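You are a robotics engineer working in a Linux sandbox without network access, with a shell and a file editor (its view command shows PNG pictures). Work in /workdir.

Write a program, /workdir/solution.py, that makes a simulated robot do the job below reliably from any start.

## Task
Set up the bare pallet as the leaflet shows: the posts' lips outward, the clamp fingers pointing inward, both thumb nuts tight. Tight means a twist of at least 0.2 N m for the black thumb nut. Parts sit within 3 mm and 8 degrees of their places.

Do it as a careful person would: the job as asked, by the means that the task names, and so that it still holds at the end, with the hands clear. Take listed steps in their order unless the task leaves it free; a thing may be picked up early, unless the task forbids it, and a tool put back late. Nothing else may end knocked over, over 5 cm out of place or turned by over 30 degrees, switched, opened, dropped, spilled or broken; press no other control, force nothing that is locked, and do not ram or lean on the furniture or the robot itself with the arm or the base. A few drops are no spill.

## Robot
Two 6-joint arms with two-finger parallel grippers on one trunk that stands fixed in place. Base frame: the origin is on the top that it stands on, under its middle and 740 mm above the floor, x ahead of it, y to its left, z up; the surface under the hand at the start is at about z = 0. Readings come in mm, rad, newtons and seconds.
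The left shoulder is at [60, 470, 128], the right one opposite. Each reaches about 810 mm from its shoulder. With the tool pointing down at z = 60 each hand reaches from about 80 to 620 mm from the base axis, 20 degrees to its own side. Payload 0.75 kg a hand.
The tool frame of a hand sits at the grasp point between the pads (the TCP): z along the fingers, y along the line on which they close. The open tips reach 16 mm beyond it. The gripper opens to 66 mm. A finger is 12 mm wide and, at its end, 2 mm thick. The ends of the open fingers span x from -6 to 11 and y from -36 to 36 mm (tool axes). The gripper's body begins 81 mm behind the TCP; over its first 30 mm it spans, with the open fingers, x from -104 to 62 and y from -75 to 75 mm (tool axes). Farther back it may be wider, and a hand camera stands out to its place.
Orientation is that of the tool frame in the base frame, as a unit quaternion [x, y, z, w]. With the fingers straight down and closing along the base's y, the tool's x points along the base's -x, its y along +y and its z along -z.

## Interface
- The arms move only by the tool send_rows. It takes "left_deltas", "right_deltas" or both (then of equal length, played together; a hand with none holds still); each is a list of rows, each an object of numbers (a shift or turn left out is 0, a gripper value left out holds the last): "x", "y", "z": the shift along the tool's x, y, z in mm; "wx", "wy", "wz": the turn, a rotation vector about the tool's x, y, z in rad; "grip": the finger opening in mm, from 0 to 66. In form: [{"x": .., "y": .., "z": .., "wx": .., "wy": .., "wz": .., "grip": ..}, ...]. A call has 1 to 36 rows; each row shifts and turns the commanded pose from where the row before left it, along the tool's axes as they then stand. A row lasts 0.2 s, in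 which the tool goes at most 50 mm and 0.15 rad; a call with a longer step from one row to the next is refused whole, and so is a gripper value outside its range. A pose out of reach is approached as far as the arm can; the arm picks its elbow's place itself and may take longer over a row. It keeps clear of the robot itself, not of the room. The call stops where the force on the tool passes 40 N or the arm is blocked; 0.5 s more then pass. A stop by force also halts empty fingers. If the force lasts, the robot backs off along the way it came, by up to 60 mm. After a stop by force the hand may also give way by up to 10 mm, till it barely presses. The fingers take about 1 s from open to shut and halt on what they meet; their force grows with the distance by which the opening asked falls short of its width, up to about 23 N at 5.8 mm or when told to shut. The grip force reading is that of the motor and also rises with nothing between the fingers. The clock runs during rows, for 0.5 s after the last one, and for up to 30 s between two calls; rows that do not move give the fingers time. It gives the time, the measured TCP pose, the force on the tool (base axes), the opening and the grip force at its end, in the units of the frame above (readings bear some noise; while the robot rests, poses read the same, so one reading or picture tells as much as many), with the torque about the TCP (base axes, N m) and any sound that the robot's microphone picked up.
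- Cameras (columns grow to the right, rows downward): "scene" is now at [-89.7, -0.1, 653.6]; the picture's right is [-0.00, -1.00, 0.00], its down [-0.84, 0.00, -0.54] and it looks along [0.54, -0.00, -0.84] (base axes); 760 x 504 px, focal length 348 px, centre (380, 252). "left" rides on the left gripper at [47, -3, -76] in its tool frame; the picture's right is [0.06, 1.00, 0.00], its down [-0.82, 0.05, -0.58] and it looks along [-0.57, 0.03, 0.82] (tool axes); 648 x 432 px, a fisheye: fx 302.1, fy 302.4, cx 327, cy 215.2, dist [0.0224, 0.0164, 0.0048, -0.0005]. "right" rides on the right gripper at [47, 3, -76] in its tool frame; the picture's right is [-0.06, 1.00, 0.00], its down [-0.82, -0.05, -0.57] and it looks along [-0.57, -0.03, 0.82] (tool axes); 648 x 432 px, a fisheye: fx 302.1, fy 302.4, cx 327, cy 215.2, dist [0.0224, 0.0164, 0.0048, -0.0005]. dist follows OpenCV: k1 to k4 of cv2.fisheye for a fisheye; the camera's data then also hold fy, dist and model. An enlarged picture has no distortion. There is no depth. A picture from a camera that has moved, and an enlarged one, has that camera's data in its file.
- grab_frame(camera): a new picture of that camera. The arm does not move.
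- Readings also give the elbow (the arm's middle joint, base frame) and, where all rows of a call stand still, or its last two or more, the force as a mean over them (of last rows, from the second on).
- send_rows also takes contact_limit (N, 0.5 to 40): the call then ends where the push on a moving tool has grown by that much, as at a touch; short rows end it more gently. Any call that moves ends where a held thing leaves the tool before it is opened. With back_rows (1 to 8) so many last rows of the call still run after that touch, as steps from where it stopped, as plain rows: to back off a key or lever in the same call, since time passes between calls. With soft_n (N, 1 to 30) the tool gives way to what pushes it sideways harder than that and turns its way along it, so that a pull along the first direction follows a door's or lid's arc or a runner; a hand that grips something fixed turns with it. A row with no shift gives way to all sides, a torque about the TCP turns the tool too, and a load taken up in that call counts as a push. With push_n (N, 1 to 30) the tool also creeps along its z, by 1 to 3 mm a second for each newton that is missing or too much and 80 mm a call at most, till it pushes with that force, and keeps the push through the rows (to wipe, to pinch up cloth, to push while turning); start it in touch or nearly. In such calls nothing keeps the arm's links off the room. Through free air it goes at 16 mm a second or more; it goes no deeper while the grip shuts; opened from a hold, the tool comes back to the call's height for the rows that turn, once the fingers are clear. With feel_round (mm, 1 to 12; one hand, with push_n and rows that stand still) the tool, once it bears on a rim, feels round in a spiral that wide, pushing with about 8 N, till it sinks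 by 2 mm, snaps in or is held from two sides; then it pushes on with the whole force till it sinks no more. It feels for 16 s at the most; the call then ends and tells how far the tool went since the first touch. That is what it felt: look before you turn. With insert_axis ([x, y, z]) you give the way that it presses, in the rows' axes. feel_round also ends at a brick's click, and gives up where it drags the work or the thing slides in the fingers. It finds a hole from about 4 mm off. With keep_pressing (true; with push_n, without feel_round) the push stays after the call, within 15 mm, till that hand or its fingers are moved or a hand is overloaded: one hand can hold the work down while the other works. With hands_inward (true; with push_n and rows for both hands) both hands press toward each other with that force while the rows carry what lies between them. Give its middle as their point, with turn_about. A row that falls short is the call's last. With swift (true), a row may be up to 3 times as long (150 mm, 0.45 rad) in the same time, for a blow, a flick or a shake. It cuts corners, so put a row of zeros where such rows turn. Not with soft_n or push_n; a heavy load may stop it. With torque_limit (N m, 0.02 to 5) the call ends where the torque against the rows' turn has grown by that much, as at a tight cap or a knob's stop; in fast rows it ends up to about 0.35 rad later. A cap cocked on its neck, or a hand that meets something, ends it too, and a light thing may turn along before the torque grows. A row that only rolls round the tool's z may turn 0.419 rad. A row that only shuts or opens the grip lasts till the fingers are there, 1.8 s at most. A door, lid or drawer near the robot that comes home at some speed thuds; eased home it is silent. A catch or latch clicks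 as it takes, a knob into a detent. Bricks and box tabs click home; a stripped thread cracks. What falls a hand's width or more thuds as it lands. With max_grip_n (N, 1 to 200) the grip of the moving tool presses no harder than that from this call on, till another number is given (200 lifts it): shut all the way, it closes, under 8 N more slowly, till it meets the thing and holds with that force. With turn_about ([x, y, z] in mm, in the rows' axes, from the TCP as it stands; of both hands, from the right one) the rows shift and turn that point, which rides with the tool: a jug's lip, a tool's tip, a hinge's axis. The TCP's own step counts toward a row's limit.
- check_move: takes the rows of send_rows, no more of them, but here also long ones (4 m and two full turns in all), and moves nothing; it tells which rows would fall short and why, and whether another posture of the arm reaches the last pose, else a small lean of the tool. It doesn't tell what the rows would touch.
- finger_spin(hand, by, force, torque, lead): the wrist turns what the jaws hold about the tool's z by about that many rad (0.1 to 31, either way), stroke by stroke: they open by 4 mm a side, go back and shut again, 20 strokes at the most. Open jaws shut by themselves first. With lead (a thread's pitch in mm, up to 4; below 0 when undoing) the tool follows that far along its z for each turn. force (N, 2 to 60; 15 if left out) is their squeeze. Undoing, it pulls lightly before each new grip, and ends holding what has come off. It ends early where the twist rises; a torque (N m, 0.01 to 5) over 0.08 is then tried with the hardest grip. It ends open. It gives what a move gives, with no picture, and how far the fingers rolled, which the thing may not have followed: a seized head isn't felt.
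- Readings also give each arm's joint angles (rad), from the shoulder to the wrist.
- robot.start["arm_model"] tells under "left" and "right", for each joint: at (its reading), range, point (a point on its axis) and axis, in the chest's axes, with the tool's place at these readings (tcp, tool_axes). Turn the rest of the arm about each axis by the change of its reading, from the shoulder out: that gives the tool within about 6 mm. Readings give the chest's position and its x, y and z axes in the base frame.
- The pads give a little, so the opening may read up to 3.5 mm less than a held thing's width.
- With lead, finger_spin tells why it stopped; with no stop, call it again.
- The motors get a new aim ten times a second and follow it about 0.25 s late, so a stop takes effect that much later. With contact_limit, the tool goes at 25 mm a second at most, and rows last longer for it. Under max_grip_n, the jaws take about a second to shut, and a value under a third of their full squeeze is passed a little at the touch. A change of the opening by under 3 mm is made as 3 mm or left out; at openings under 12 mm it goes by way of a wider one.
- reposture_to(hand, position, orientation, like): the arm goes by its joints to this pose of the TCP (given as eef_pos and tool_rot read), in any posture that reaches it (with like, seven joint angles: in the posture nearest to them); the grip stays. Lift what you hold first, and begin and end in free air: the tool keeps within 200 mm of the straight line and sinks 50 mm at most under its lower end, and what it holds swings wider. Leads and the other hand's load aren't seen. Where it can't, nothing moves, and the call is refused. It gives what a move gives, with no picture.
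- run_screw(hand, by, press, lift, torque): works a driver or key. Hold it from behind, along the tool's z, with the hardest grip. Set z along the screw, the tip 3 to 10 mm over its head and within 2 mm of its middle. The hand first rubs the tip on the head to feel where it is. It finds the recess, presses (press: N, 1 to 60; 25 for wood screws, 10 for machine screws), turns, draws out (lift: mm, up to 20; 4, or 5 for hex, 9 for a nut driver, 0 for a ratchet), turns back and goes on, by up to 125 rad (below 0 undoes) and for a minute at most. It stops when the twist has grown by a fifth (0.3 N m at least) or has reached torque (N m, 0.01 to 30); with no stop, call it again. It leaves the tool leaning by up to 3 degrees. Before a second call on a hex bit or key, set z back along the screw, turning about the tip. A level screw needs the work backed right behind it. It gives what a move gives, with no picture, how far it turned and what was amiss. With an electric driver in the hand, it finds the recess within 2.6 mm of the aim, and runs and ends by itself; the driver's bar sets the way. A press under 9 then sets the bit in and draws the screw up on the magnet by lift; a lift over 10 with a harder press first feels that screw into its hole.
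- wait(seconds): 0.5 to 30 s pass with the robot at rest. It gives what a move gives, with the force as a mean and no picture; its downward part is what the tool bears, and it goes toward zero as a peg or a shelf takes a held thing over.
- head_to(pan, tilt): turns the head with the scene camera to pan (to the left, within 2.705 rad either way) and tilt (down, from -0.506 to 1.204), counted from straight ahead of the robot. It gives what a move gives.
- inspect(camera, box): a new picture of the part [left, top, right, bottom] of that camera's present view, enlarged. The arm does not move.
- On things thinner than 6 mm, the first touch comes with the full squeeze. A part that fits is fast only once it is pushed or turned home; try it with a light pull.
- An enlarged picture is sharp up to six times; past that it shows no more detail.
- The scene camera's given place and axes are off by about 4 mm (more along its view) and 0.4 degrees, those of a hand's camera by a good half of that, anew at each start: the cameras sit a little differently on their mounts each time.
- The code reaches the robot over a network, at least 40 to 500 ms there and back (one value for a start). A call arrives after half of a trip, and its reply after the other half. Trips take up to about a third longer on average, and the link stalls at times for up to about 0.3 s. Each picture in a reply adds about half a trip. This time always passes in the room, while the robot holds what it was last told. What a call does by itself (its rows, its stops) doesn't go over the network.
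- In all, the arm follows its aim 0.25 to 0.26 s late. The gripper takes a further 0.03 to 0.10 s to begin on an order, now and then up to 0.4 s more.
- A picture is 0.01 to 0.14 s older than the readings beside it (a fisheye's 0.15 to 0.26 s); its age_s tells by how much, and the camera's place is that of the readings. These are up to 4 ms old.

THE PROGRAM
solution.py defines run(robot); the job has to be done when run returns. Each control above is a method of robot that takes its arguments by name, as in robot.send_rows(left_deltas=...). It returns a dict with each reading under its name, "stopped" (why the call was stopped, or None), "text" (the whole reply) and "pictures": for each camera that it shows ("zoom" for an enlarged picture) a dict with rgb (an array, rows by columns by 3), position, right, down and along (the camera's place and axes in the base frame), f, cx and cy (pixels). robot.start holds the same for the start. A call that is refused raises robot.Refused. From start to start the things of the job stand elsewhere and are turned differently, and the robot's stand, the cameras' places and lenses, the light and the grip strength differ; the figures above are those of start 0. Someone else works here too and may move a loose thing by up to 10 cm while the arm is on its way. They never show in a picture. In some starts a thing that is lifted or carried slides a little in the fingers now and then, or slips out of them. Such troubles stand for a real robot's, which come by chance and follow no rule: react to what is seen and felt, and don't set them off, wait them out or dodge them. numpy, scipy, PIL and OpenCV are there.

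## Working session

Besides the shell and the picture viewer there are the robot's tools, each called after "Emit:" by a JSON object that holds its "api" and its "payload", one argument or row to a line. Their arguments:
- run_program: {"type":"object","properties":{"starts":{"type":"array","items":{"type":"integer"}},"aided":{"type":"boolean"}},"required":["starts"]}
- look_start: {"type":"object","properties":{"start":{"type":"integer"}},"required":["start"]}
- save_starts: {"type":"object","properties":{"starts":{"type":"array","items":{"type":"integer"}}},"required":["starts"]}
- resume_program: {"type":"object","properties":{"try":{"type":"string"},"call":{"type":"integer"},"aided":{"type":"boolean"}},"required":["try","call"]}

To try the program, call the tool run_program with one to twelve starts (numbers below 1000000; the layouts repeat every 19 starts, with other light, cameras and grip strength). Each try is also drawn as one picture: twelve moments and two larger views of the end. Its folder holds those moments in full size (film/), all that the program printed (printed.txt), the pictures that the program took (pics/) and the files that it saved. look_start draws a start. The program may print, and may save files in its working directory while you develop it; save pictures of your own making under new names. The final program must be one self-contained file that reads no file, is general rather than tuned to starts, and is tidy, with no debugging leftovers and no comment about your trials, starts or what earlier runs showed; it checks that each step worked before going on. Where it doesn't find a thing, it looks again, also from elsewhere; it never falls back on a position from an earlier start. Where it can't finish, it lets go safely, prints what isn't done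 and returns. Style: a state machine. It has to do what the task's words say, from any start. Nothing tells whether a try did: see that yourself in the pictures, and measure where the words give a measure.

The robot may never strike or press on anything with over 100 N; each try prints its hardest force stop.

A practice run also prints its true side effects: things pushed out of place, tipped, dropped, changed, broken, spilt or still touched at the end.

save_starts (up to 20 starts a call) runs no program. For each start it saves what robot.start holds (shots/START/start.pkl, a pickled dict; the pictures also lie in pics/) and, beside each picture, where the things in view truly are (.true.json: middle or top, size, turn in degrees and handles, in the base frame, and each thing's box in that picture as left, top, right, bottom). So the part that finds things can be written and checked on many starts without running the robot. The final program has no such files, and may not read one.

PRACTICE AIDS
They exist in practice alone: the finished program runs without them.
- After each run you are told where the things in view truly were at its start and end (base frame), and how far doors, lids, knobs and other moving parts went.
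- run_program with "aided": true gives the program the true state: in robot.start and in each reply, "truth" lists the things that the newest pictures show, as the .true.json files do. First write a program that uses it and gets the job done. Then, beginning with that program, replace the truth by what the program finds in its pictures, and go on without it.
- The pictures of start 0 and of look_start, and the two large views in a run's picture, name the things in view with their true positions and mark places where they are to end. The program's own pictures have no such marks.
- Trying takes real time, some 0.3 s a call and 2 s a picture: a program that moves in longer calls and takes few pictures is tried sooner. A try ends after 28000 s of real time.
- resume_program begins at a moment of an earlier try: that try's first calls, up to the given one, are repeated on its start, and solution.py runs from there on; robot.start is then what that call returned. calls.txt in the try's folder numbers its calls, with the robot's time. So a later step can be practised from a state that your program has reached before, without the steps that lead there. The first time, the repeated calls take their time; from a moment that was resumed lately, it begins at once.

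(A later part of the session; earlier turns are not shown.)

```bash
cd /workdir/src; cat p0_head.py p1_shapes.py
```

```text
"""Sets up the fixture pallet as its leaflet shows.

The pallet is the reference for everything: the head camera and both arms are calibrated
against its outline and holes, and parts are located by fitting their shapes to edges in the
pictures. A state machine (class Job) takes each part through find, plan, pick, fit and check.
Lengths are in mm and angles in rad; poses are 4 x 4 matrices in the base frame.
"""
import collections
import contextlib
import functools
import math
from dataclasses import dataclass, field
from enum import Enum, auto

import cv2
import numpy as np
from scipy.spatial.transform import Rotation

DEG = math.pi / 180
UP = np.array([0.0, 0.0, 1.0])
norm = np.linalg.norm
inv = np.linalg.inv


# ------------------------------------------------------------------ poses

def rot(vector):
    return Rotation.from_rotvec(np.array(vector, float)).as_matrix()


def rotvec(matrix):
    return Rotation.from_matrix(matrix).as_rotvec()


def rot_x(a):
    c, s = math.cos(a), math.sin(a)
    return np.array([[1.0, 0, 0], [0, c, -s], [0, s, c]])


def rot_y(a):
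    c, s = math.cos(a), math.sin(a)
    return np.array([[c, 0, s], [0, 1.0, 0], [-s, 0, c]])


def rot_z(a):
    c, s = math.cos(a), math.sin(a)
    return np.array([[c, -s, 0], [s, c, 0], [0, 0, 1.0]])


def pose(rotation=None, place=(0, 0, 0)):
    T = np.eye(4)
    T[:3, 3] = place
    if rotation is not None:
        T[:3, :3] = rotation
    return T


def apply(T, points):
    return np.asarray(points, float) @ T[:3, :3].T + T[:3, 3]


def shifted(T, by):
    return pose(T[:3, :3], T[:3, 3] + by)


def lifted(T, height):
    return shifted(T, UP * height)


def displaced(T, twist, pivot):
    """T turned by twist[:3] about the pivot, then shifted by twist[3:]."""
    R = rot(twist[:3])
    return pose(R @ T[:3, :3], R @ (T[:3, 3] - pivot) + pivot + twist[3:])


def twist_between(A, B, pivot):
    """The twist about the pivot that takes pose A to pose B."""
    D = B @ inv(A)
    return np.r_[rotvec(D[:3, :3]), apply(D, pivot) - pivot]


def unit(v):
    return v / (norm(v, axis=-1, keepdims=True) + 1e-12)


def angle_between(a, b):
    return math.acos(np.clip(unit(a) @ unit(b), -1, 1))


def wrapped(a):
    return (a + math.pi) % (2 * math.pi) - math.pi


def spread(turn, shift):
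    """Covariance of a twist from standard deviations (one number or three for each half)."""
    return np.diag(np.r_[np.broadcast_to(turn, 3), np.broadcast_to(shift, 3)] ** 2.0)


# ------------------------------------------------------------------ shapes

GREY = np.full(3, 1 / 3)
CONTRAST = {                      # weights of R, G, B under which a material stands out
    'blue': np.array([-0.8, -0.2, 1.0]), 'green': np.array([-0.8, 1.3, -0.5]),
    'red': np.array([0.8, -0.4, -0.4]), 'brass': np.array([0.45, 0.0, -1.0]),
    'black': -GREY, 'slate': -GREY, 'white': GREY, 'metal': None}
COLOURS = ('blue', 'green', 'red', 'brass')


def along(a, b, step):
    """Evenly spaced points on a straight edge, and its direction."""
    n = max(1, round(norm(b - a) / step))
    return a + np.outer((np.arange(n) + 0.5) / n, b - a), np.tile(unit(b - a), (n, 1))


def ring(radius, z, centre=(0, 0), sides=40):
    a = np.arange(sides) * 2 * math.pi / sides
    return np.c_[centre[0] + radius * np.cos(a), centre[1] + radius * np.sin(a), np.full(sides, z)]


def oblong(x0, x1, y0, y1, z):
    return np.array([[x0, y0, z], [x1, y0, z], [x1, y1, z], [x0, y1, z]], float)


class Solid:
    """A convex piece between two anticlockwise outlines, with samples of its edges."""

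    def __init__(self, low, high, material, step=2.0):
        self.material, self.corners, self.count = material, np.vstack([low, high]), len(low)
        sides = unit(np.cross(np.roll(low, -1, 0) - low, high - low))
        self.normals = np.vstack([sides, UP, -UP])
        self.offsets = np.r_[(sides * low).sum(1), high[0, 2], -low[0, 2]]
        self.middle = self.corners.mean(0)
        self.radius = norm(self.corners - self.middle, axis=1).max()
        self.round = self.count > 8
        rows = []
        for i in range(self.count):
            j = (i + 1) % self.count
            for a, b, other, sharp in ((low[i], low[j], -UP, 1), (high[i], high[j], UP, 1),
                                       (low[i], high[i], sides[i - 1], not self.round)):
                points, tangents = along(a, b, step)
                rows.append(np.c_[points, tangents, np.tile(np.r_[sides[i], other, sharp], (len(points), 1))])
        self.samples = np.vstack(rows)

    def crossed(self, eye, points, grow=0.0):
        """Where the rays from the eye through the points enter this piece (1 at the point; else inf)."""
        rays = points - eye
        entry = np.full(len(points), np.inf)
        near = norm(np.cross(unit(rays), self.middle - eye), axis=1) < self.radius + 2 * abs(grow)
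        if near.any():
            slope = rays[near] @ self.normals.T
            slope[abs(slope) < 1e-9] = 1e-9
            at = (self.offsets + grow - self.normals @ eye) / slope
            first = np.where(slope < 0, at, 0).max(1)
            last = np.where(slope > 0, at, np.inf).min(1)
            entry[near] = np.where(first < last, first, np.inf)
        return entry

    def distance(self, points):
        """About how far the points lie outside the piece (negative inside)."""
        depth = points @ self.normals.T - self.offsets
        if self.round:
            depth = np.c_[depth[:, :-2].max(1), depth[:, -2:]]
        return norm(np.maximum(depth, 0), axis=1) + np.minimum(depth.max(1), 0)


def box(x0, x1, y0, y1, z0, z1, material, step=2.0):
    return Solid(oblong(x0, x1, y0, y1, z0), oblong(x0, x1, y0, y1, z1), material, step)


def drum(radius, z0, z1, material, top=None, centre=(0, 0)):
    return Solid(ring(radius, z0, centre), ring(top or radius, z1, centre), material)


def mark(outline, facing=1, dark_inside=True, step=2.0):
    """Samples of a flat light-to-dark edge: point, tangent, way to the dark side, face normal."""
    rows = []
    for a, b in zip(outline, np.roll(outline, -1, 0)):
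        points, tangents = along(a, b, step)
        dark = np.cross(UP, tangents) * (1 if dark_inside else -1)
        rows.append(np.c_[points, tangents, dark, np.tile(UP * facing, (len(points), 1))])
    return np.vstack(rows)


def bore(radius, z, facing=1, centre=(0, 0)):
    return mark(ring(radius, z, centre, 20), facing)


@dataclass
class Edges:
    """Edge samples in a shape's frame, as seen from one place."""
    points: np.ndarray
    tangents: np.ndarray
    outward: np.ndarray
    weights: np.ndarray           # colour weights under which the picture steps at the edge
    signed: np.ndarray            # whether it must step down going outward
    faint: np.ndarray             # whether the step may be too weak to show

    def __getitem__(self, keep):
        return Edges(*(a[keep] for a in vars(self).values()))

    def __len__(self):
        return len(self.points)


class Shape:
    """Convex pieces and flat marks. Edges of the pieces are used only if they are 'outlined'."""

    def __init__(self, solids, marks=(), outlined=True):
        self.solids, self.outlined = solids, outlined
        self.marks = np.vstack(marks) if len(marks) else np.zeros((0, 12))
        self.corners = np.vstack([s.corners for s in solids])
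        self.middle = (self.corners.min(0) + self.corners.max(0)) / 2
        self.radius = norm(self.corners - self.middle, axis=1).max()

    def distance(self, points):
        return np.min([s.distance(points) for s in self.solids], 0)

    def edges(self, eye):
        m = self.marks[((eye - self.marks[:, :3]) * self.marks[:, 9:]).sum(1) > 0]
        for solid in self.solids:
            m = m[solid.crossed(eye, m[:, :3] + 0.3 * m[:, 9:], 0.05) > 1]
        faint = np.full(len(m), self.solids[0].material in ('black', 'metal'))
        groups = [(m[:, :3], m[:, 3:6], m[:, 6:9], np.tile(GREY, (len(m), 1)), ~faint, faint)]
        if self.outlined:
            groups += [self._edges_of(solid, eye) for solid in self.solids]
        return Edges(*(np.concatenate(column) for column in zip(*groups)))

    def _edges_of(self, solid, eye):
        s = solid.samples
        sight = unit(eye - s[:, :3])
        one, two = (sight * s[:, 6:9]).sum(1) > 0, (sight * s[:, 9:12]).sum(1) > 0
        keep = (one != two) | (one & (s[:, 12] > 0))
        s, contour, sight = s[keep], (one != two)[keep], sight[keep]
        points, tangents = s[:, :3], s[:, 3:6]
        across = unit(np.cross(tangents, sight))
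        outward = across * np.sign((across * (s[:, 6:9] + s[:, 9:12])).sum(1) + 1e-9)[:, None]
        own = CONTRAST[solid.material]
        signed = contour & (own is not None)
        weights = np.where(signed[:, None], GREY if own is None else own, GREY)
        seen = np.ones(len(s), bool)
        for other in self.solids:
            if other is solid:
                continue
            gap = (other.crossed(eye, points, -0.05) - 1) * norm(eye - points, axis=1)
            seen &= gap > -0.05
            backed = contour & np.isfinite(other.crossed(eye, points + 0.8 * outward))
            if other.material == solid.material or solid.material == 'metal':
                signed[backed], weights[backed] = False, GREY
            if other.material == solid.material or solid.round:
                inner = other.distance(points + 0.4 * unit(s[:, 6:9] + s[:, 9:12])) < 0.36
                seen &= ~(inner & ~contour)
            if solid.material == 'black' and other.material == 'red':
                weights[backed] = -CONTRAST['red']
        return tuple(a[seen] for a in (points, tangents, outward, weights, signed, ~signed))


def post(height, material):
    return Shape([Solid(oblong(-5, 5, -5, 5, -16), oblong(-7, 7, -7, 7, -14), material),
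                  box(-7, 7, -7, 7, -14, 0, material), box(-12.95, 12.95, -12.95, 12.95, 0, height, material),
                  box(4.1, 12.95, -12.95, 12.95, height, height + 13.9, material)])


PALLET_TOP = 32.0
STUD_TOP, GUIDE_TOP = 62.0, 47.0
STUD_U, STUD_V, GUIDE_V = 5.0, 60.0, 79.0


def pallet_shape():
    """Origin on the top's middle line, x toward the round end."""
    arc = np.linspace(-math.pi / 2, math.pi / 2, 25)
    outline = np.vstack([[[-145, 90, 0], [-145, -90, 0]], np.c_[135 + 90 * np.cos(arc), 90 * np.sin(arc), 0 * arc]])
    solids = [Solid(outline - [0, 0, PALLET_TOP], outline, 'white', 50)]
    marks = [mark(outline, dark_inside=False, step=6), mark(oblong(160.3, 200, -9.9, 9.9, 0), step=4)]
    marks += [bore(6.13, 0, centre=(u, 0)) for u in (-55, 65)]
    for side in (-1, 1):
        solids += [drum(4, 0, STUD_TOP, 'metal', centre=(STUD_U, side * STUD_V)),
                   drum(2.5, 0, GUIDE_TOP, 'metal', centre=(STUD_U, side * GUIDE_V))]
        marks += [bore(4.08, 0, centre=(u, side * 58)) for u in (-60, 60)]
        marks += [mark(oblong(u - 7.3, u + 7.3, side * 52 - 7.3, side * 52 + 7.3, 0), step=2.5) for u in (-120, 115)]
    return Shape(solids, marks, outlined=False)


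def finger_piece(side, opening, back, front, step=50.0):
    """A piece of a gripper finger between two sections (x from, x to, inner y, outer y, z)."""
    def section(x0, x1, inner, outer, z):
        return oblong(x0, x1, *sorted((side * (opening / 2 + inner), side * (opening / 2 + outer))), z)
    return Solid(section(*back), section(*front), 'black', step)


PAD_MIDDLE, TIP = 4.0, 16.0       # of the gripper's pads along the tool's x, and their end along its z
FINGER_END = (-0.9, 9.2, -0.1, 1.7, TIP)


def fingertips(opening):
    shape = Shape([finger_piece(side, opening, (-10.1, 13.5, 2.4, 15, -10), FINGER_END, 1.5) for side in (-1, 1)])
    for solid in shape.solids:
        solid.samples = solid.samples[solid.samples[:, 2] > -9] * np.r_[np.ones(12), 0]
    return shape


@functools.lru_cache(maxsize=None)
def _fingers(opening):
    sections = [(-15, 16, 7, 32, -81), (-15, 30, 6, 32, -64), (-17, 24, 4, 30, -44),
                (-10.1, 13.5, 1.5, 15, -10), FINGER_END]
    return Shape([finger_piece(side, opening, *pair) for side in (-1, 1) for pair in zip(sections, sections[1:])])


def fingers(opening):
    """Both gripper fingers in the tool frame."""
    return _fingers(round(opening))


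@dataclass(eq=False)
class Kind:
    """A kind of thing. Its frame has z up as it sits on the pallet, and its origin on what bears it."""
    name: str
    shape: Shape
    cue: str                      # the colour by which it is spotted
    rests: tuple                  # directions in its frame that can point down
    headings: tuple = None        # in its frame, which a hand that takes it can face; None: any
    width: float = 0.0            # between the fingers
    grips: tuple = ()             # points between the fingertips
    entry: float = 16.0           # how far over its seat it comes clear of its hole or stud
    seats: tuple = ()             # its places in the pallet's frame
    wobble: float = 0.0           # what it costs more to stand it on the bench

    @property
    def round(self):
        return self.headings is None


def seats(*places, z=0.0):
    return tuple(pose(rot_z(turn * DEG), (u, v, z)) for u, v, turn in places)


X, Y = np.eye(3)[:2]
SQUARE = (0, 90 * DEG, 180 * DEG, 270 * DEG)
LENGTHWISE = tuple(np.radians([0, 180, -35, 35, 145, 215]))       # the skew ones serve to turn a part
STUDS = ((STUD_U, -STUD_V, 90), (STUD_U, STUD_V, -90))
PALLET = pallet_shape()
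LEAFLET = Shape([box(0, 3, -218, 218, z, z + 15, 'white', 300) for z in range(0, 300, 15)])
LEAFLET_LEAN = 30 * DEG
BLOCK_TOP = 22.0
BLOCK = Kind('block', Shape([box(-58, 58, -58, 58, 0, BLOCK_TOP, 'slate', 5)]), 'slate', (-UP,), SQUARE)
PAD = Kind('rest pad', Shape([drum(4.8, -16, -14.5, 'metal', top=6), drum(6, -14.5, 0, 'metal'), drum(14, 0, 18, 'metal'),
                              drum(14, 18, 24, 'black'), drum(14, 24, 26, 'black', top=12)]),
           'plain', (-UP, X, UP), None, 28, ((0, 0, 13),), seats=seats((-55, 0, 0), (65, 0, 0)), wobble=8)
PIN = Kind('locating pin', Shape([drum(4, -16, 0, 'metal'), drum(7.5, 0, 26, 'brass'), drum(4, 26, 41, 'brass'),
                                  drum(4, 41, 48, 'brass', top=1.5)]),
           'brass', (-UP, X), None, 15, ((0, 0, 14),), seats=seats((-60, -58, 0), (60, 58, 0)), wobble=12)
TALL_POST = Kind('tall post', post(44, 'blue'), 'blue', (-UP, X, -X, Y, -Y), SQUARE, 26, ((0, 0, 22), (0, 0, 32)),
                 seats=seats((-120, -52, 180), (-120, 52, 180)), wobble=4)
SHORT_POST = Kind('short post', post(26, 'green'), 'green', (-UP, X, -X, Y, -Y), SQUARE, 26, ((0, 0, 14),),
                  seats=seats((115, -52, 0), (115, 52, 0)), wobble=2)
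SLEEVE = Kind('spacer sleeve', Shape([drum(10, 0, 36, 'metal')], [bore(4.55, 36), bore(4.55, 0, -1)]),
              'plain', (-UP, X), None, 20, ((0, 0, 22),), STUD_TOP, seats(*STUDS))
CLAMP = Kind('clamp finger', Shape([box(-26.85, 32, -10.85, 10.85, 0, 12, 'red'), box(32, 41.5, -10.5, 10.5, 0.6, 11.4, 'black')],
                                   [bore(r, z, facing, (x, 0)) for r, x in ((4.93, 0), (3.5, -19)) for z, facing in ((12, 1), (0, -1))]),
             'red', (-UP, Y), LENGTHWISE, 21.7, ((4, 0, 10),), STUD_TOP - 36, seats(*STUDS, z=36))
NUT = Kind('thumb nut', Shape([drum(8, 0, 3, 'black'), drum(13.9, 3, 15, 'black')], [bore(4.37, 15), bore(4.37, 0, -1)]),
           'plain', (-UP, X, UP), None, 28, ((0, 0, 11.5),), STUD_TOP - 48, seats(*STUDS, z=48))
PARTS = (PAD, PIN, TALL_POST, SHORT_POST, SLEEVE, CLAMP, NUT)      # in the leaflet's order
```

```bash
cd /workdir/src; cat p2_vision.py
```

```text
# ------------------------------------------------------------------ fitting shapes to pictures

class View:
    """A picture with its lens; 'pose' is the best estimate of the camera's pose."""

    def __init__(self, picture):
        self.rgb = picture['rgb']
        u, _, vt = np.linalg.svd(np.array([picture['right'], picture['down'], picture['along']]).T)
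        self.read = pose(u @ vt, picture['position'])
        self.pose = self.read
        self.focal = np.array([picture['f'], picture.get('fy', picture['f'])])
        self.centre = np.array([picture['cx'], picture['cy']]) - 0.5
        self.bend = picture.get('dist')
        self.size = np.array(self.rgb.shape[1::-1])
        self.image = cv2.GaussianBlur(self.rgb.astype(np.float32), (0, 0), 0.8)
        self.blockers = []        # (shape, pose) of the robot's own parts in the picture
        self._slopes = None

    @property
    def eye(self):
        return self.pose[:3, 3]

    def _bent(self, angle):
        a2, k = angle * angle, self.bend
        return 1 + a2 * (k[0] + a2 * (k[1] + a2 * (k[2] + a2 * k[3])))

    def project(self, points):
        p = (np.atleast_2d(points) - self.eye) @ self.pose[:3, :3]
        if self.bend is None:
            return p[:, :2] / np.maximum(p[:, 2:], 1e-3) * self.focal + self.centre
        r = norm(p[:, :2], axis=1) + 1e-9
        angle = np.minimum(np.arctan2(r, p[:, 2]), 1.5)
        return p[:, :2] * (angle * self._bent(angle) / r)[:, None] * self.focal + self.centre

    def rays(self, pixels):
        m = (np.atleast_2d(pixels) - self.centre) / self.focal
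        if self.bend is None:
            return unit(np.c_[m, np.ones(len(m))]) @ self.pose[:3, :3].T
        r = norm(m, axis=1) + 1e-9
        angle = r
        for _ in range(10):
            angle = r / self._bent(angle)
        return np.c_[m * (np.sin(angle) / r)[:, None], np.cos(angle)] @ self.pose[:3, :3].T

    def at_height(self, pixels, z):
        rays = self.rays(pixels)
        return self.eye + rays * ((z - self.eye[2]) / np.minimum(rays[:, 2], -1e-3))[:, None]

    def shows(self, pixels, margin=3):
        inside = ((pixels >= margin) & (pixels < self.size - 1 - margin)).all(-1)
        return inside if self.bend is None else inside & (norm(pixels - self.centre, axis=-1) < 335)

    def scale(self, point):
        """Pixels to a mm at that point."""
        return self.focal[0] / norm(point - self.eye)

    def colours(self, pixels):
        pixels = pixels.astype(np.float32)
        return cv2.remap(self.image, pixels[..., 0], pixels[..., 1], cv2.INTER_CUBIC, borderMode=cv2.BORDER_REPLICATE)

    @property
    def slopes(self):
        if self._slopes is None:
            smooth = cv2.GaussianBlur(self.image, (0, 0), 1.3)
            self._slopes = np.concatenate([cv2.Sobel(smooth, cv2.CV_32F, *d) / 8 for d in ((1, 0), (0, 1))], 2)
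        return self._slopes


def stitched(tiles):
    """One view from equally enlarged parts of a picture, with their exposure evened out."""
    corners = np.rint([[tiles[0]['cy'] - tile['cy'], tiles[0]['cx'] - tile['cx']] for tile in tiles]).astype(int)
    rows, columns, _ = tiles[0]['rgb'].shape
    rgb = np.zeros((*(corners.max(0) + [rows, columns]), 3), np.float32)
    for tile, (y, x) in zip(tiles, corners):
        part = tile['rgb'].astype(np.float32)
        seams = [(rgb[y:y + rows, x - 1], part[:, 0])] if x else []
        seams += [(rgb[y - 1, x:x + columns], part[0])] if y else []
        gain = np.median(np.vstack([(old + 1) / (new + 1) for old, new in seams]), 0) if seams else 1
        rgb[y:y + rows, x:x + columns] = part * gain
    return View({**tiles[0], 'rgb': rgb})


@dataclass
class Fit:
    pose: np.ndarray
    information: np.ndarray       # about the twist round the pivot, from the pictures alone
    share: float                  # of the clear edges that should show, the share that does
    count: int
    total: int
    faint_count: int
    faint_total: int


def visible_edges(shape, T, view, others=()):
    """The shape's edges that the view should show past the other (shape, pose) pairs."""
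    edges = shape.edges(apply(inv(T), view.eye))
    points = apply(T, edges.points)
    keep = view.shows(view.project(points))
    dark = edges.signed & (edges.weights.sum(1) < -0.5) | edges.faint
    for other, U in (*others, *view.blockers):
        back = inv(U)
        eye, local = apply(back, view.eye), apply(back, points)
        if not (norm(np.cross(unit(local - eye), other.middle - eye), axis=1) < other.radius + 2).any():
            continue
        for solid in other.solids:
            if solid.material == 'white':
                keep &= (solid.crossed(eye, local, -1.0) > 1)
                continue
            entry = solid.crossed(eye, local, 0.6)
            keep &= (entry > 1) & ~(dark & np.isfinite(entry) & (solid.material == 'black'))
    return edges[keep]


def outline_in(view, T, edges):
    """Pixels of the edge samples, and the outward normals in the picture."""
    pixels = view.project(apply(T, edges.points))
    tangents = unit(view.project(apply(T, edges.points + 0.2 * edges.tangents)) - pixels)
    normals = np.c_[-tangents[:, 1], tangents[:, 0]]
    outward = view.project(apply(T, edges.points + 0.2 * edges.outward)) - pixels
    return pixels, normals * np.where((normals * outward).sum(1) < 0, -1, 1)[:, None]


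def find_steps(view, pixels, normals, edges, reach):
    """How far along each normal the picture steps as that edge should, and whether it does."""
    way = np.arange(-reach - 1.0, reach + 1.01, 0.5)
    profile = (view.colours(pixels[:, None] + way[None, :, None] * normals[:, None]) * edges.weights[:, None]).sum(2)
    step = profile[:, :-2] - profile[:, 2:]
    step = np.where(edges.signed[:, None], step, abs(step))
    way = way[1:-1]
    peak = np.zeros(step.shape, bool)
    peak[:, 1:-1] = (step[:, 1:-1] >= step[:, :-2]) & (step[:, 1:-1] > step[:, 2:])
    rank = np.sqrt(np.maximum(step, 0)) * peak * np.exp(-0.5 * (way / reach) ** 2)
    best, row = rank.argmax(1).clip(1, len(way) - 2), np.arange(len(pixels))
    before, at, after = (step[row, best + k] for k in (-1, 0, 1))
    offset = way[best] + 0.25 * (before - after) / np.minimum(before - 2 * at + after, -1e-6)
    return offset, np.where(peak[row, best], at, 0)


def pixel_motion(view, points, pivot):
    """How the points' pixels move with a twist about the pivot (n x 2 x 6)."""
    base = view.project(points)
    by_shift = np.stack([(view.project(points + 0.05 * e) - base) / 0.05 for e in np.eye(3)], 2)
    by_turn = np.cross((points - pivot)[:, None], by_shift)
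    return np.concatenate([by_turn, by_shift], 2)


def best_shift(view, T, edges, reach):
    """The shift in pixels at which the edges agree best with the picture, and how well (0 to 1)."""
    if len(edges) < 8:
        return np.zeros(2), 0.0
    edges, stride = edges[::max(1, len(edges) // 110)], min(max(1.5, reach / 16), 3.0)
    pixels, normals = outline_in(view, T, edges)
    way = np.arange(-math.ceil(reach / stride), math.ceil(reach / stride) + 1) * stride
    shifts = np.stack(np.meshgrid(way, way), -1).reshape(-1, 2)
    shifts = shifts[norm(shifts, axis=1) <= reach + stride / 2]
    at = np.rint(pixels[:, None] + shifts).astype(int).clip(0, view.size - 1)
    weights = np.c_[edges.weights * normals[:, :1], edges.weights * normals[:, 1:]].astype(np.float32)
    step = -np.einsum('nsk,nk->ns', view.slopes[at[..., 1], at[..., 0]], weights)
    step = np.where(edges.signed[:, None], step, abs(step))
    worth = np.where(edges.faint, 0.5, 1.0)
    score = worth @ (np.maximum(step, 0) / (abs(step) + np.where(edges.faint, 2.0, 4.0)[:, None])) / worth.sum()
    return shifts[score.argmax()], float(score.max())


def slid(view, T, edges, shift, pivot, covariance):
    """The likeliest pose whose outline lies by that shift from the outline at T."""
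    J = pixel_motion(view, apply(T, edges.points.mean(0, keepdims=True)), pivot)[0]
    return displaced(T, covariance @ J.T @ np.linalg.solve(J @ covariance @ J.T + 0.1 * np.eye(2), shift), pivot)


def fit_shape(shape, views, expected, covariance, start=None, others=(), pivot=None, reach=5.0):
    """Fits the shape's pose to the edges in the views, given an expected pose and its spread."""
    T = expected if start is None else start
    pivot = apply(expected, shape.middle) if pivot is None else pivot
    prior = inv(covariance)
    information, tally = np.zeros((6, 6)), np.zeros((2, 2))
    reaches = [r for r in (12.0, 8.0, 5.0, 3.5) if r <= reach] + [2.5, 2.0, 1.5]
    for index, r in enumerate(reaches):
        if index % 2 == 0:
            visible = [visible_edges(shape, T, view, others) for view in views]
        rows, offsets, trust, tally = [], [], [], np.zeros((2, 2))
        for view, edges in zip(views, visible):
            if not len(edges):
                continue
            pixels, normals = outline_in(view, T, edges)
            offset, step = find_steps(view, pixels, normals, edges, r)
            found = step > np.where(edges.faint, 2.5, 3.5)
            if (~edges.faint).sum() > 15:             # a faint edge is easily taken for a clear one nearby
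                found &= ~edges.faint | (abs(offset) < 4)
            for faint in (0, 1):
                kind = edges.faint == faint
                tally[faint] += (found & kind & (abs(offset) < 1.2)).sum(), kind.sum()
            J = np.einsum('ni,nij->nj', normals, pixel_motion(view, apply(T, edges.points), pivot))
            rows.append(J[found])
            offsets.append(offset[found])
            trust.append((np.minimum(step / 10, 1) * np.where(edges.faint, 0.5, 1.0))[found])
        if not rows:
            break
        J, offset, trust = np.vstack(rows), np.concatenate(offsets), np.concatenate(trust)
        away, change = twist_between(expected, T, pivot), np.zeros(6)
        for _ in range(4):
            weight = trust / (1 + ((offset - J @ change) / (0.3 * r)) ** 2)
            information = J.T @ (J * weight[:, None])
            change = np.linalg.solve(information + prior, J.T @ (weight * offset) - prior @ away)
        T = displaced(T, change, pivot)
    shares = tally[:, 0] / np.maximum(tally[:, 1], 1)
    return Fit(T, information, shares[0], *tally.ravel())


def search_shape(shape, view, expected, covariance, reach, turns=(0.0,), others=(), pivot=None):
    """Like fit_shape, but first tries shifts of up to 'reach' pixels and turns about the vertical."""
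    pivot = apply(expected, shape.middle) if pivot is None else pivot
    best, start = -1.0, expected
    for turn in turns:
        T = displaced(expected, np.r_[0, 0, turn, 0, 0, 0], pivot)
        edges = visible_edges(shape, T, view, others)
        shift, score = best_shift(view, T, edges, reach)
        if score > max(best, 0):
            best, start = score, slid(view, T, edges, shift, pivot, covariance)
    return fit_shape(shape, [view], expected, covariance, start, others, pivot, np.clip(1.5 * view.scale(apply(start, shape.middle)), 5, 12))


def merit(fit):
    """How well a fitted shape explains the picture, up to 1."""
    return (fit.count + 0.5 * fit.faint_count) / (fit.total + 0.5 * fit.faint_total + 4)


def fit_held(shape, view, hand, held, others, reach):
    """Fits a gripped shape. It is taken to have slid or swung in the fingers only where the picture clearly says so."""
    axes = np.kron(np.eye(2), hand[:3, :3])
    snug, loose = (axes @ spread(np.array([0.5, swing, 0.5]) * DEG, [slide, 0.7, slide]) @ axes.T for swing, slide in ((1.5, 1.5), (4, 5)))
    best = fit_shape(shape, [view], hand @ held, snug, others=others, reach=8)
    to_beat = merit(best) + 0.13
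    for swing in (0, -7, 7, -14, 14, -22, 22, -32, 32):
        if to_beat < 0.88:
            T = hand @ displaced(held, np.r_[0, swing * DEG, 0, 0, 0, 0], np.array([PAD_MIDDLE, 0, TIP - 6]))
            fit = search_shape(shape, view, T, loose, reach, others=others)
            fit = fit_shape(shape, [view], T, loose, fit.pose, others)
            worth = merit(fit) - 0.3 * norm(rotvec(fit.pose[:3, :3].T @ (hand @ held)[:3, :3]))
            if worth > to_beat:
                best, to_beat = fit, worth
    return best
```

```bash
cd /workdir/src; cat p3_arm.py
```

```text
# ------------------------------------------------------------------ the robot

UPPER_ARM, FOREARM, HAND_LENGTH = 305.94, 300.0, 199.7
ELBOW_BEND = math.atan2(60, 300)
EASY_REACH = 595.0                # of the wrist, from the shoulder
JOINTS_LOW = np.array([-2.6, -1.7, ELBOW_BEND + 0.22, -2.6, 0.25, -2.95])
JOINTS_HIGH = np.array([2.6, 1.2, 2.95, 2.6, 2.17, 2.95])
JOINTS_USUAL = np.array([0.8, 0.4, 1.1, 0.0, 1.5, 0.0])
FRICTION = np.array([4.0, 12.0, 8.0, 4.0, 5.0, 4.5]) / 1000     # how far a joint trails its aim
DITHER = np.array([6.0, 15.0, -12.0, 5.0, 7.0, 6.0]) / 1000
RUN_UP = FRICTION * [3.5, 0, 3.5, 3.5, 3.5, 3.5]                # after which it surely trails
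SAG = np.array([0.0, 7.0, 0.0, 0.0, 0.0, 0.0]) / 1000           # how far it rests off its aim
WIDE_OPEN = 66.0
BENCH_MIDDLE = np.array([350.0, 0.0, 30.0])
ERROR_SPREAD = np.r_[np.array([0.7, 0.6, 0.7, 2, 2, 2]) * DEG, np.full(6, 0.1 * DEG),
                     np.full(3, 0.2 * DEG), np.full(3, 3.0), np.full(3, 0.25 * DEG), np.full(3, 1.5)]


class Trouble(Exception):
    """A step did not work out."""


class Stopped(Trouble):
    """A move ended early, or was refused."""


class NoWay(Trouble):
    """The hand has no clear way to a pose."""


class Unseen(Trouble):
    """A part does not show where it should be."""


class Rig:
    """The link to the robot, with its latest readings."""

    def __init__(self, robot):
        self.robot, self.readings = robot, dict(robot.start)
        self.arms = [Arm(self, 'left'), Arm(self, 'right')]

    def call(self, control, **arguments):
        try:
            reply = getattr(self.robot, control)(**arguments)
        except self.robot.Refused as refusal:
            raise Stopped(f'{control} was refused: {refusal}') from refusal
        self.readings.update(reply)
        return reply

    def picture(self, camera, window=None):
        if window is None:
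            return View(self.call('grab_frame', camera=camera)['pictures'][camera])
        return View(self.call('inspect', camera=camera, box=[round(float(b)) for b in window])['pictures']['zoom'])

    def panorama(self, fine=False):
        """One large picture of the bench, put together from enlarged parts of the head camera's view."""
        width, lefts, tops = (190, (0, 190, 380, 570), (63, 189, 315)) if fine else (285, (0, 237, 474), (63, 252))
        tiles = [self.call('inspect', camera='scene', box=[x, y, x + width, y + width * 504 // 760])['pictures']['zoom']
                 for y in tops for x in lefts]
        return stitched(tiles)


class Arm:
    """One arm: its kinematics, what is known of its errors, and its moves.

    Joints are given as the motors read them. The errors (joint offsets and gains, a shift of the
    base and one of the hand) turn them into the hand's true pose; a Kalman filter learns them.
    """

    def __init__(self, rig, name):
        self.rig, self.name = rig, name
        self.side = 1 if name == 'left' else -1
        self.shoulder = np.add(rig.readings['chest position'], rig.readings['arm_model'][name]['point'][1])
        self.errors, self.doubt = np.zeros(24), np.diag(ERROR_SPREAD ** 2)
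        self.lens = View(rig.readings['pictures'][name])
        self.joints = self.inverse(self.read_pose())
        self.aim = self.forward(self.joints - SAG)
        self.read_mount = self.mount = inv(self.read_pose()) @ self.lens.read
        self.settled = False

    def reading(self, what):
        return self.rig.readings[f'{self.name}_{what}']

    def read_pose(self):
        return pose(Rotation.from_quat(self.reading('tool_rot')).as_matrix(), self.reading('eef_pos'))

    @property
    def opening(self):
        return self.reading('opening')

    # ---- kinematics

    def elbow(self, q):
        return self.shoulder + rot_z(-self.side * q[0]) @ rot_y(q[1] + ELBOW_BEND)[:, 2] * UPPER_ARM

    def forward(self, q):
        R = rot_z(-self.side * q[0]) @ rot_y(q[1] + q[2])
        wrist = self.elbow(q) + R[:, 2] * FOREARM
        R = R @ rot_z(-self.side * q[3]) @ rot_y(q[4]) @ rot_z(-self.side * q[5])
        return pose(R, wrist + R[:, 2] * HAND_LENGTH)

    def inverse(self, T):
        """The joints for one pose or for a stack of poses. Out of reach, the elbow comes out straight."""
        x, y, z = (T[..., :3, 3] - HAND_LENGTH * T[..., :3, 2] - self.shoulder).T
        heading = np.arctan2(y, x)
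        bend = np.arccos(np.clip((x * x + y * y + z * z - UPPER_ARM ** 2 - FOREARM ** 2) / (2 * UPPER_ARM * FOREARM), -1, 1))
        lean = np.arctan2(np.hypot(x, y), z) - np.arctan2(FOREARM * np.sin(bend), UPPER_ARM + FOREARM * np.cos(bend))
        M = np.swapaxes(Rotation.from_euler('ZY', np.stack([heading, lean + bend], -1)).as_matrix(), -1, -2) @ T[..., :3, :3]
        return np.stack([-self.side * heading, lean - ELBOW_BEND, bend + ELBOW_BEND,
                         -self.side * np.arctan2(M[..., 1, 2], M[..., 0, 2]), np.arccos(np.clip(M[..., 2, 2], -1, 1)),
                         -self.side * np.arctan2(M[..., 2, 1], -M[..., 2, 0])], -1)

    def pose_at(self, q, errors=None):
        e = self.errors if errors is None else errors
        T = self.forward(q + e[:6] + e[6:12] * (q - JOINTS_USUAL)) @ pose(rot(e[18:21]), e[21:])
        return displaced(T, e[12:18], BENCH_MIDDLE)

    def joints_for(self, T):
        e = self.errors
        q = self.inverse(inv(displaced(np.eye(4), e[12:18], BENCH_MIDDLE)) @ T @ inv(pose(rot(e[18:21]), e[21:])))
        q = (q - e[:6] + e[6:12] * JOINTS_USUAL) / (1 + e[6:12])
        q[..., 5] = wrapped(q[..., 5])
        return q

    def raised(self, T, height):
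        """The pose (or stack of poses) so much higher, drawn toward the shoulder where that is out of reach."""
        T = T.copy()
        T[..., 2, 3] += height
        wrist = T[..., :3, 3] - HAND_LENGTH * T[..., :3, 2] - self.shoulder
        share = np.sqrt(np.maximum(EASY_REACH ** 2 - wrist[..., 2:] ** 2, 0)) / norm(wrist[..., :2], axis=-1, keepdims=True)
        T[..., :2, 3] -= wrist[..., :2] * np.maximum(1 - share, 0)
        return T

    @property
    def pose(self):
        return self.pose_at(self.joints)

    # ---- seeing

    def look(self, at=None, span=0.0):
        """A picture from the hand's camera; with 'at', an enlarged one of 'span' mm round that point."""
        window = None
        if at is not None:
            self.lens.pose = self.pose @ self.mount
            half = np.clip(self.lens.scale(at) * span / 2, 45, 180)
            middle = self.lens.project(at)[0].clip(half, self.lens.size - half)
            window = np.r_[middle - half, middle + half]
        view = self.rig.picture(self.name, window)
        self._take_joints(self.inverse(view.read @ inv(self.read_mount)))
        self.place_view(view)
        return view

    def place_view(self, view):
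        view.pose = self.pose @ self.mount
        view.blockers = [(fingers(self.opening + 2), self.pose)]

    def _take_joints(self, q):
        self.joints = q
        if self.settled:
            self.aim = self.forward(q - SAG)

    def find_fingertips(self):
        """Learns where the camera sits on the hand from the open fingers' outline."""
        view = self.look(apply(self.pose, [0, 0, 5]), 82)
        view.pose, view.blockers = self.read_mount, []
        shape, loose = fingertips(self.opening), spread(0.01 * DEG, 3.0)
        fit = search_shape(shape, view, np.eye(4), loose, 50)
        fit = fit_shape(shape, [view], np.eye(4), loose, fit.pose, reach=12)
        if fit.share > 0.72:
            self.mount = inv(fit.pose) @ self.read_mount
        return fit.share > 0.72

    def sensitivity(self):
        """How the hand's twist about its grasp point depends on each of the errors."""
        T, steps = self.pose, np.diag(ERROR_SPREAD / 100)
        return np.stack([twist_between(T, self.pose_at(self.joints, self.errors + step), T[:3, 3]) / step.sum()
                         for step in steps], 1)

    def calibrate(self, view, pallet, others):
        """Learns from where the pallet shows in the view. Tells whether it showed clearly."""
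        for _ in range(3):
            H, pivot = self.sensitivity(), self.pose[:3, 3]
            expected = H @ self.doubt @ H.T + H[:, :6] @ H[:, :6].T * 0.0005 ** 2 + spread(0.04 * DEG, 0.2)
            turn, shift = (math.sqrt(np.trace(part)) for part in (expected[:3, :3], expected[3:, 3:]))
            start, rough = pallet, shift > 4
            if rough:
                turns = np.linspace(-2, 2, 7) * turn / 1.7
                start = search_shape(PALLET, view, pallet, expected, 35, turns, others, pivot).pose
            reach = 12 if rough else 4 + shift * view.scale(pivot)
            fit = fit_shape(PALLET, [view], pallet, 4 * expected, start, others, pivot, reach)
            twist = twist_between(fit.pose, pallet, pivot)
            surprise = twist @ np.linalg.solve(expected, twist)
            if fit.count < (120 if rough else 10) or fit.share < 0.62 or surprise > 150:
                return False
            self.errors = self.errors + self.doubt @ H.T @ np.linalg.solve(expected, twist)
            if norm(twist[:3]) < 0.7 * DEG:
                break
            self.place_view(view)
        weight = 4 * fit.information @ inv(expected @ (4 * fit.information) + np.eye(6))
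        self.doubt = self.doubt - self.doubt @ H.T @ weight @ H @ self.doubt
        self._take_joints(self.joints_for(pallet @ inv(fit.pose) @ view.pose @ inv(self.mount)))
        self.place_view(view)
        return True

    # ---- moving

    def _rows(self, aims):
        """Rows that lead the commanded pose through the aims. They are rounded as the robot rounds them."""
        rows = []
        for aim in aims:
            step = inv(self.aim) @ aim
            for left in range(1 + int(max(norm(step[:3, 3]) / 49, norm(rotvec(step[:3, :3])) / 0.148)), 0, -1):
                step = inv(self.aim) @ aim
                shift, turn = np.round(step[:3, 3] / left, 1), np.round(rotvec(step[:3, :3]) / left, 4)
                rows.append(dict(zip(('x', 'y', 'z', 'wx', 'wy', 'wz'), np.r_[shift, turn].tolist())))
                self.aim = self.aim @ pose(rot(turn), shift)
        return rows

    def use(self, control, **arguments):
        """Calls a control that moves this arm by its own rules."""
        try:
            return self.rig.call(control, **arguments)
        finally:
            self.aim, self.settled = self.read_pose(), False
            self.joints = self.inverse(self.aim)

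    def send(self, path, grip=None, **options):
        """Plays the joint aims of the path, one a row."""
        rows = self._rows([self.forward(q - SAG) for q in path])
        if grip is not None:
            rows[0]['grip'] = float(grip)
        aim = self.aim
        for first in range(0, len(rows), 36):
            reply = self.use('send_rows', **{f'{self.name}_deltas': rows[first:first + 36]}, **options)
            if reply['stopped']:
                raise Stopped(reply['stopped'])
        self.aim = aim
        self.doubt[:6, :6] += np.eye(6) * (0.015 * DEG) ** 2
        return reply

    def joint_line(self, a, b, pace):
        """Joints from a to b, easing in and out, at up to 'pace' mm a row."""
        probes = [self.forward(a + (b - a) * k / 4) for k in range(5)]
        length = max(max(norm(B[:3, 3] - A[:3, 3]) / pace, norm(rotvec(A[:3, :3].T @ B[:3, :3])) / 0.14)
                     for A, B in zip(probes, probes[1:]))
        share = np.linspace(0, 1, 3 + int(5 * length))[1:]
        return list(a + np.outer(share - 0.25 * np.sin(2 * math.pi * share) / (2 * math.pi), b - a))

    def straight_line(self, a, T, pace):
        """Joints that take the hand straight from where joints a put it to T."""
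        A = self.pose_at(a)
        twist = twist_between(A, T, A[:3, 3])
        count = 1 + int(max(norm(twist[3:]) / pace, norm(twist[:3]) / (0.006 * pace)))
        return [self.joints_for(displaced(A, twist * (k + 1) / count, A[:3, 3])) for k in range(count)]

    def follow(self, path, dither=0.0, grip=None, **options):
        """Follows the joints of the path, leading each by its friction.

        With dither, the joints then swing ever less about the last place, which frees them from
        their friction and leaves the hand there within a fraction of a millimetre.
        """
        steps = np.diff([self.joints, *path], axis=0)
        aims = [q + FRICTION * np.tanh(step / 0.001) for q, step in zip(path, steps)]
        if dither:
            sizes = np.linspace(dither, 0.4, 6 + 2 * round(2 * dither))
            aims += [path[-1] + DITHER * size * (-1) ** k for k, size in enumerate(sizes)] + [path[-1]]
        reply = self.send(aims + aims[-1:] * (2 if dither else 3), grip, **options)
        if dither:
            self.settled = True
            self._take_joints(self.joints)
        return reply

    def glide(self, T, pace=12.0, dither=0.0, grip=None, **options):
        return self.follow(self.straight_line(self.joints, T, pace), dither, grip, **options)

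    def lower(self, T, height, lag=0.0):
        """Comes down to T from that height, each joint from one side. Returns the joints wanted.

        The joints then trail alike each time, and a press can follow without drifting sideways.
        """
        end = self.joints_for(T)
        way = end - self.joints_for(lifted(T, height))
        start = end - np.where(way > -0.002, 1, -1) * np.maximum(abs(way), RUN_UP)
        self.follow([*np.linspace(self.joints, start + lag, 4)[1:], *np.linspace(start, end, 6)[1:] + lag])
        return end

    def set_grip(self, opening, **options):
        aim, settled = self.aim, self.settled
        reply = self.use('send_rows', **{f'{self.name}_deltas': [{'grip': float(opening)}]}, **options)
        if not reply['stopped']:
            self.aim, self.settled = aim, settled
        return reply

    def relax(self):
        """Makes the present pose the commanded one, so that the hand does not spring when it lets go."""
        self.use('reposture_to', hand=self.name, position=self.reading('eef_pos'), orientation=self.reading('tool_rot'),
                 like=self.reading('joint angles'))

    def press_down(self, rows, force, **options):
        """Lets the hand creep straight down till it pushes with that force."""
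        way = -self.pose[2, :3]
        return self.use('send_rows', **{f'{self.name}_deltas': [{}] * min(rows, 36)}, push_n=force, insert_axis=way.tolist(), **options)

    def roll(self, by, step, **options):
        """Turns the last joint alone by that angle about the tool's z, and holds still for a row."""
        count = 1 + int(abs(by) / step)
        aim = self.aim @ pose(rot_z(by))
        reply = self.use('send_rows', **{f'{self.name}_deltas': [{'wz': by / count}] * count + [{}]}, **options)
        if not reply['stopped']:
            self.aim = aim
        return reply
```

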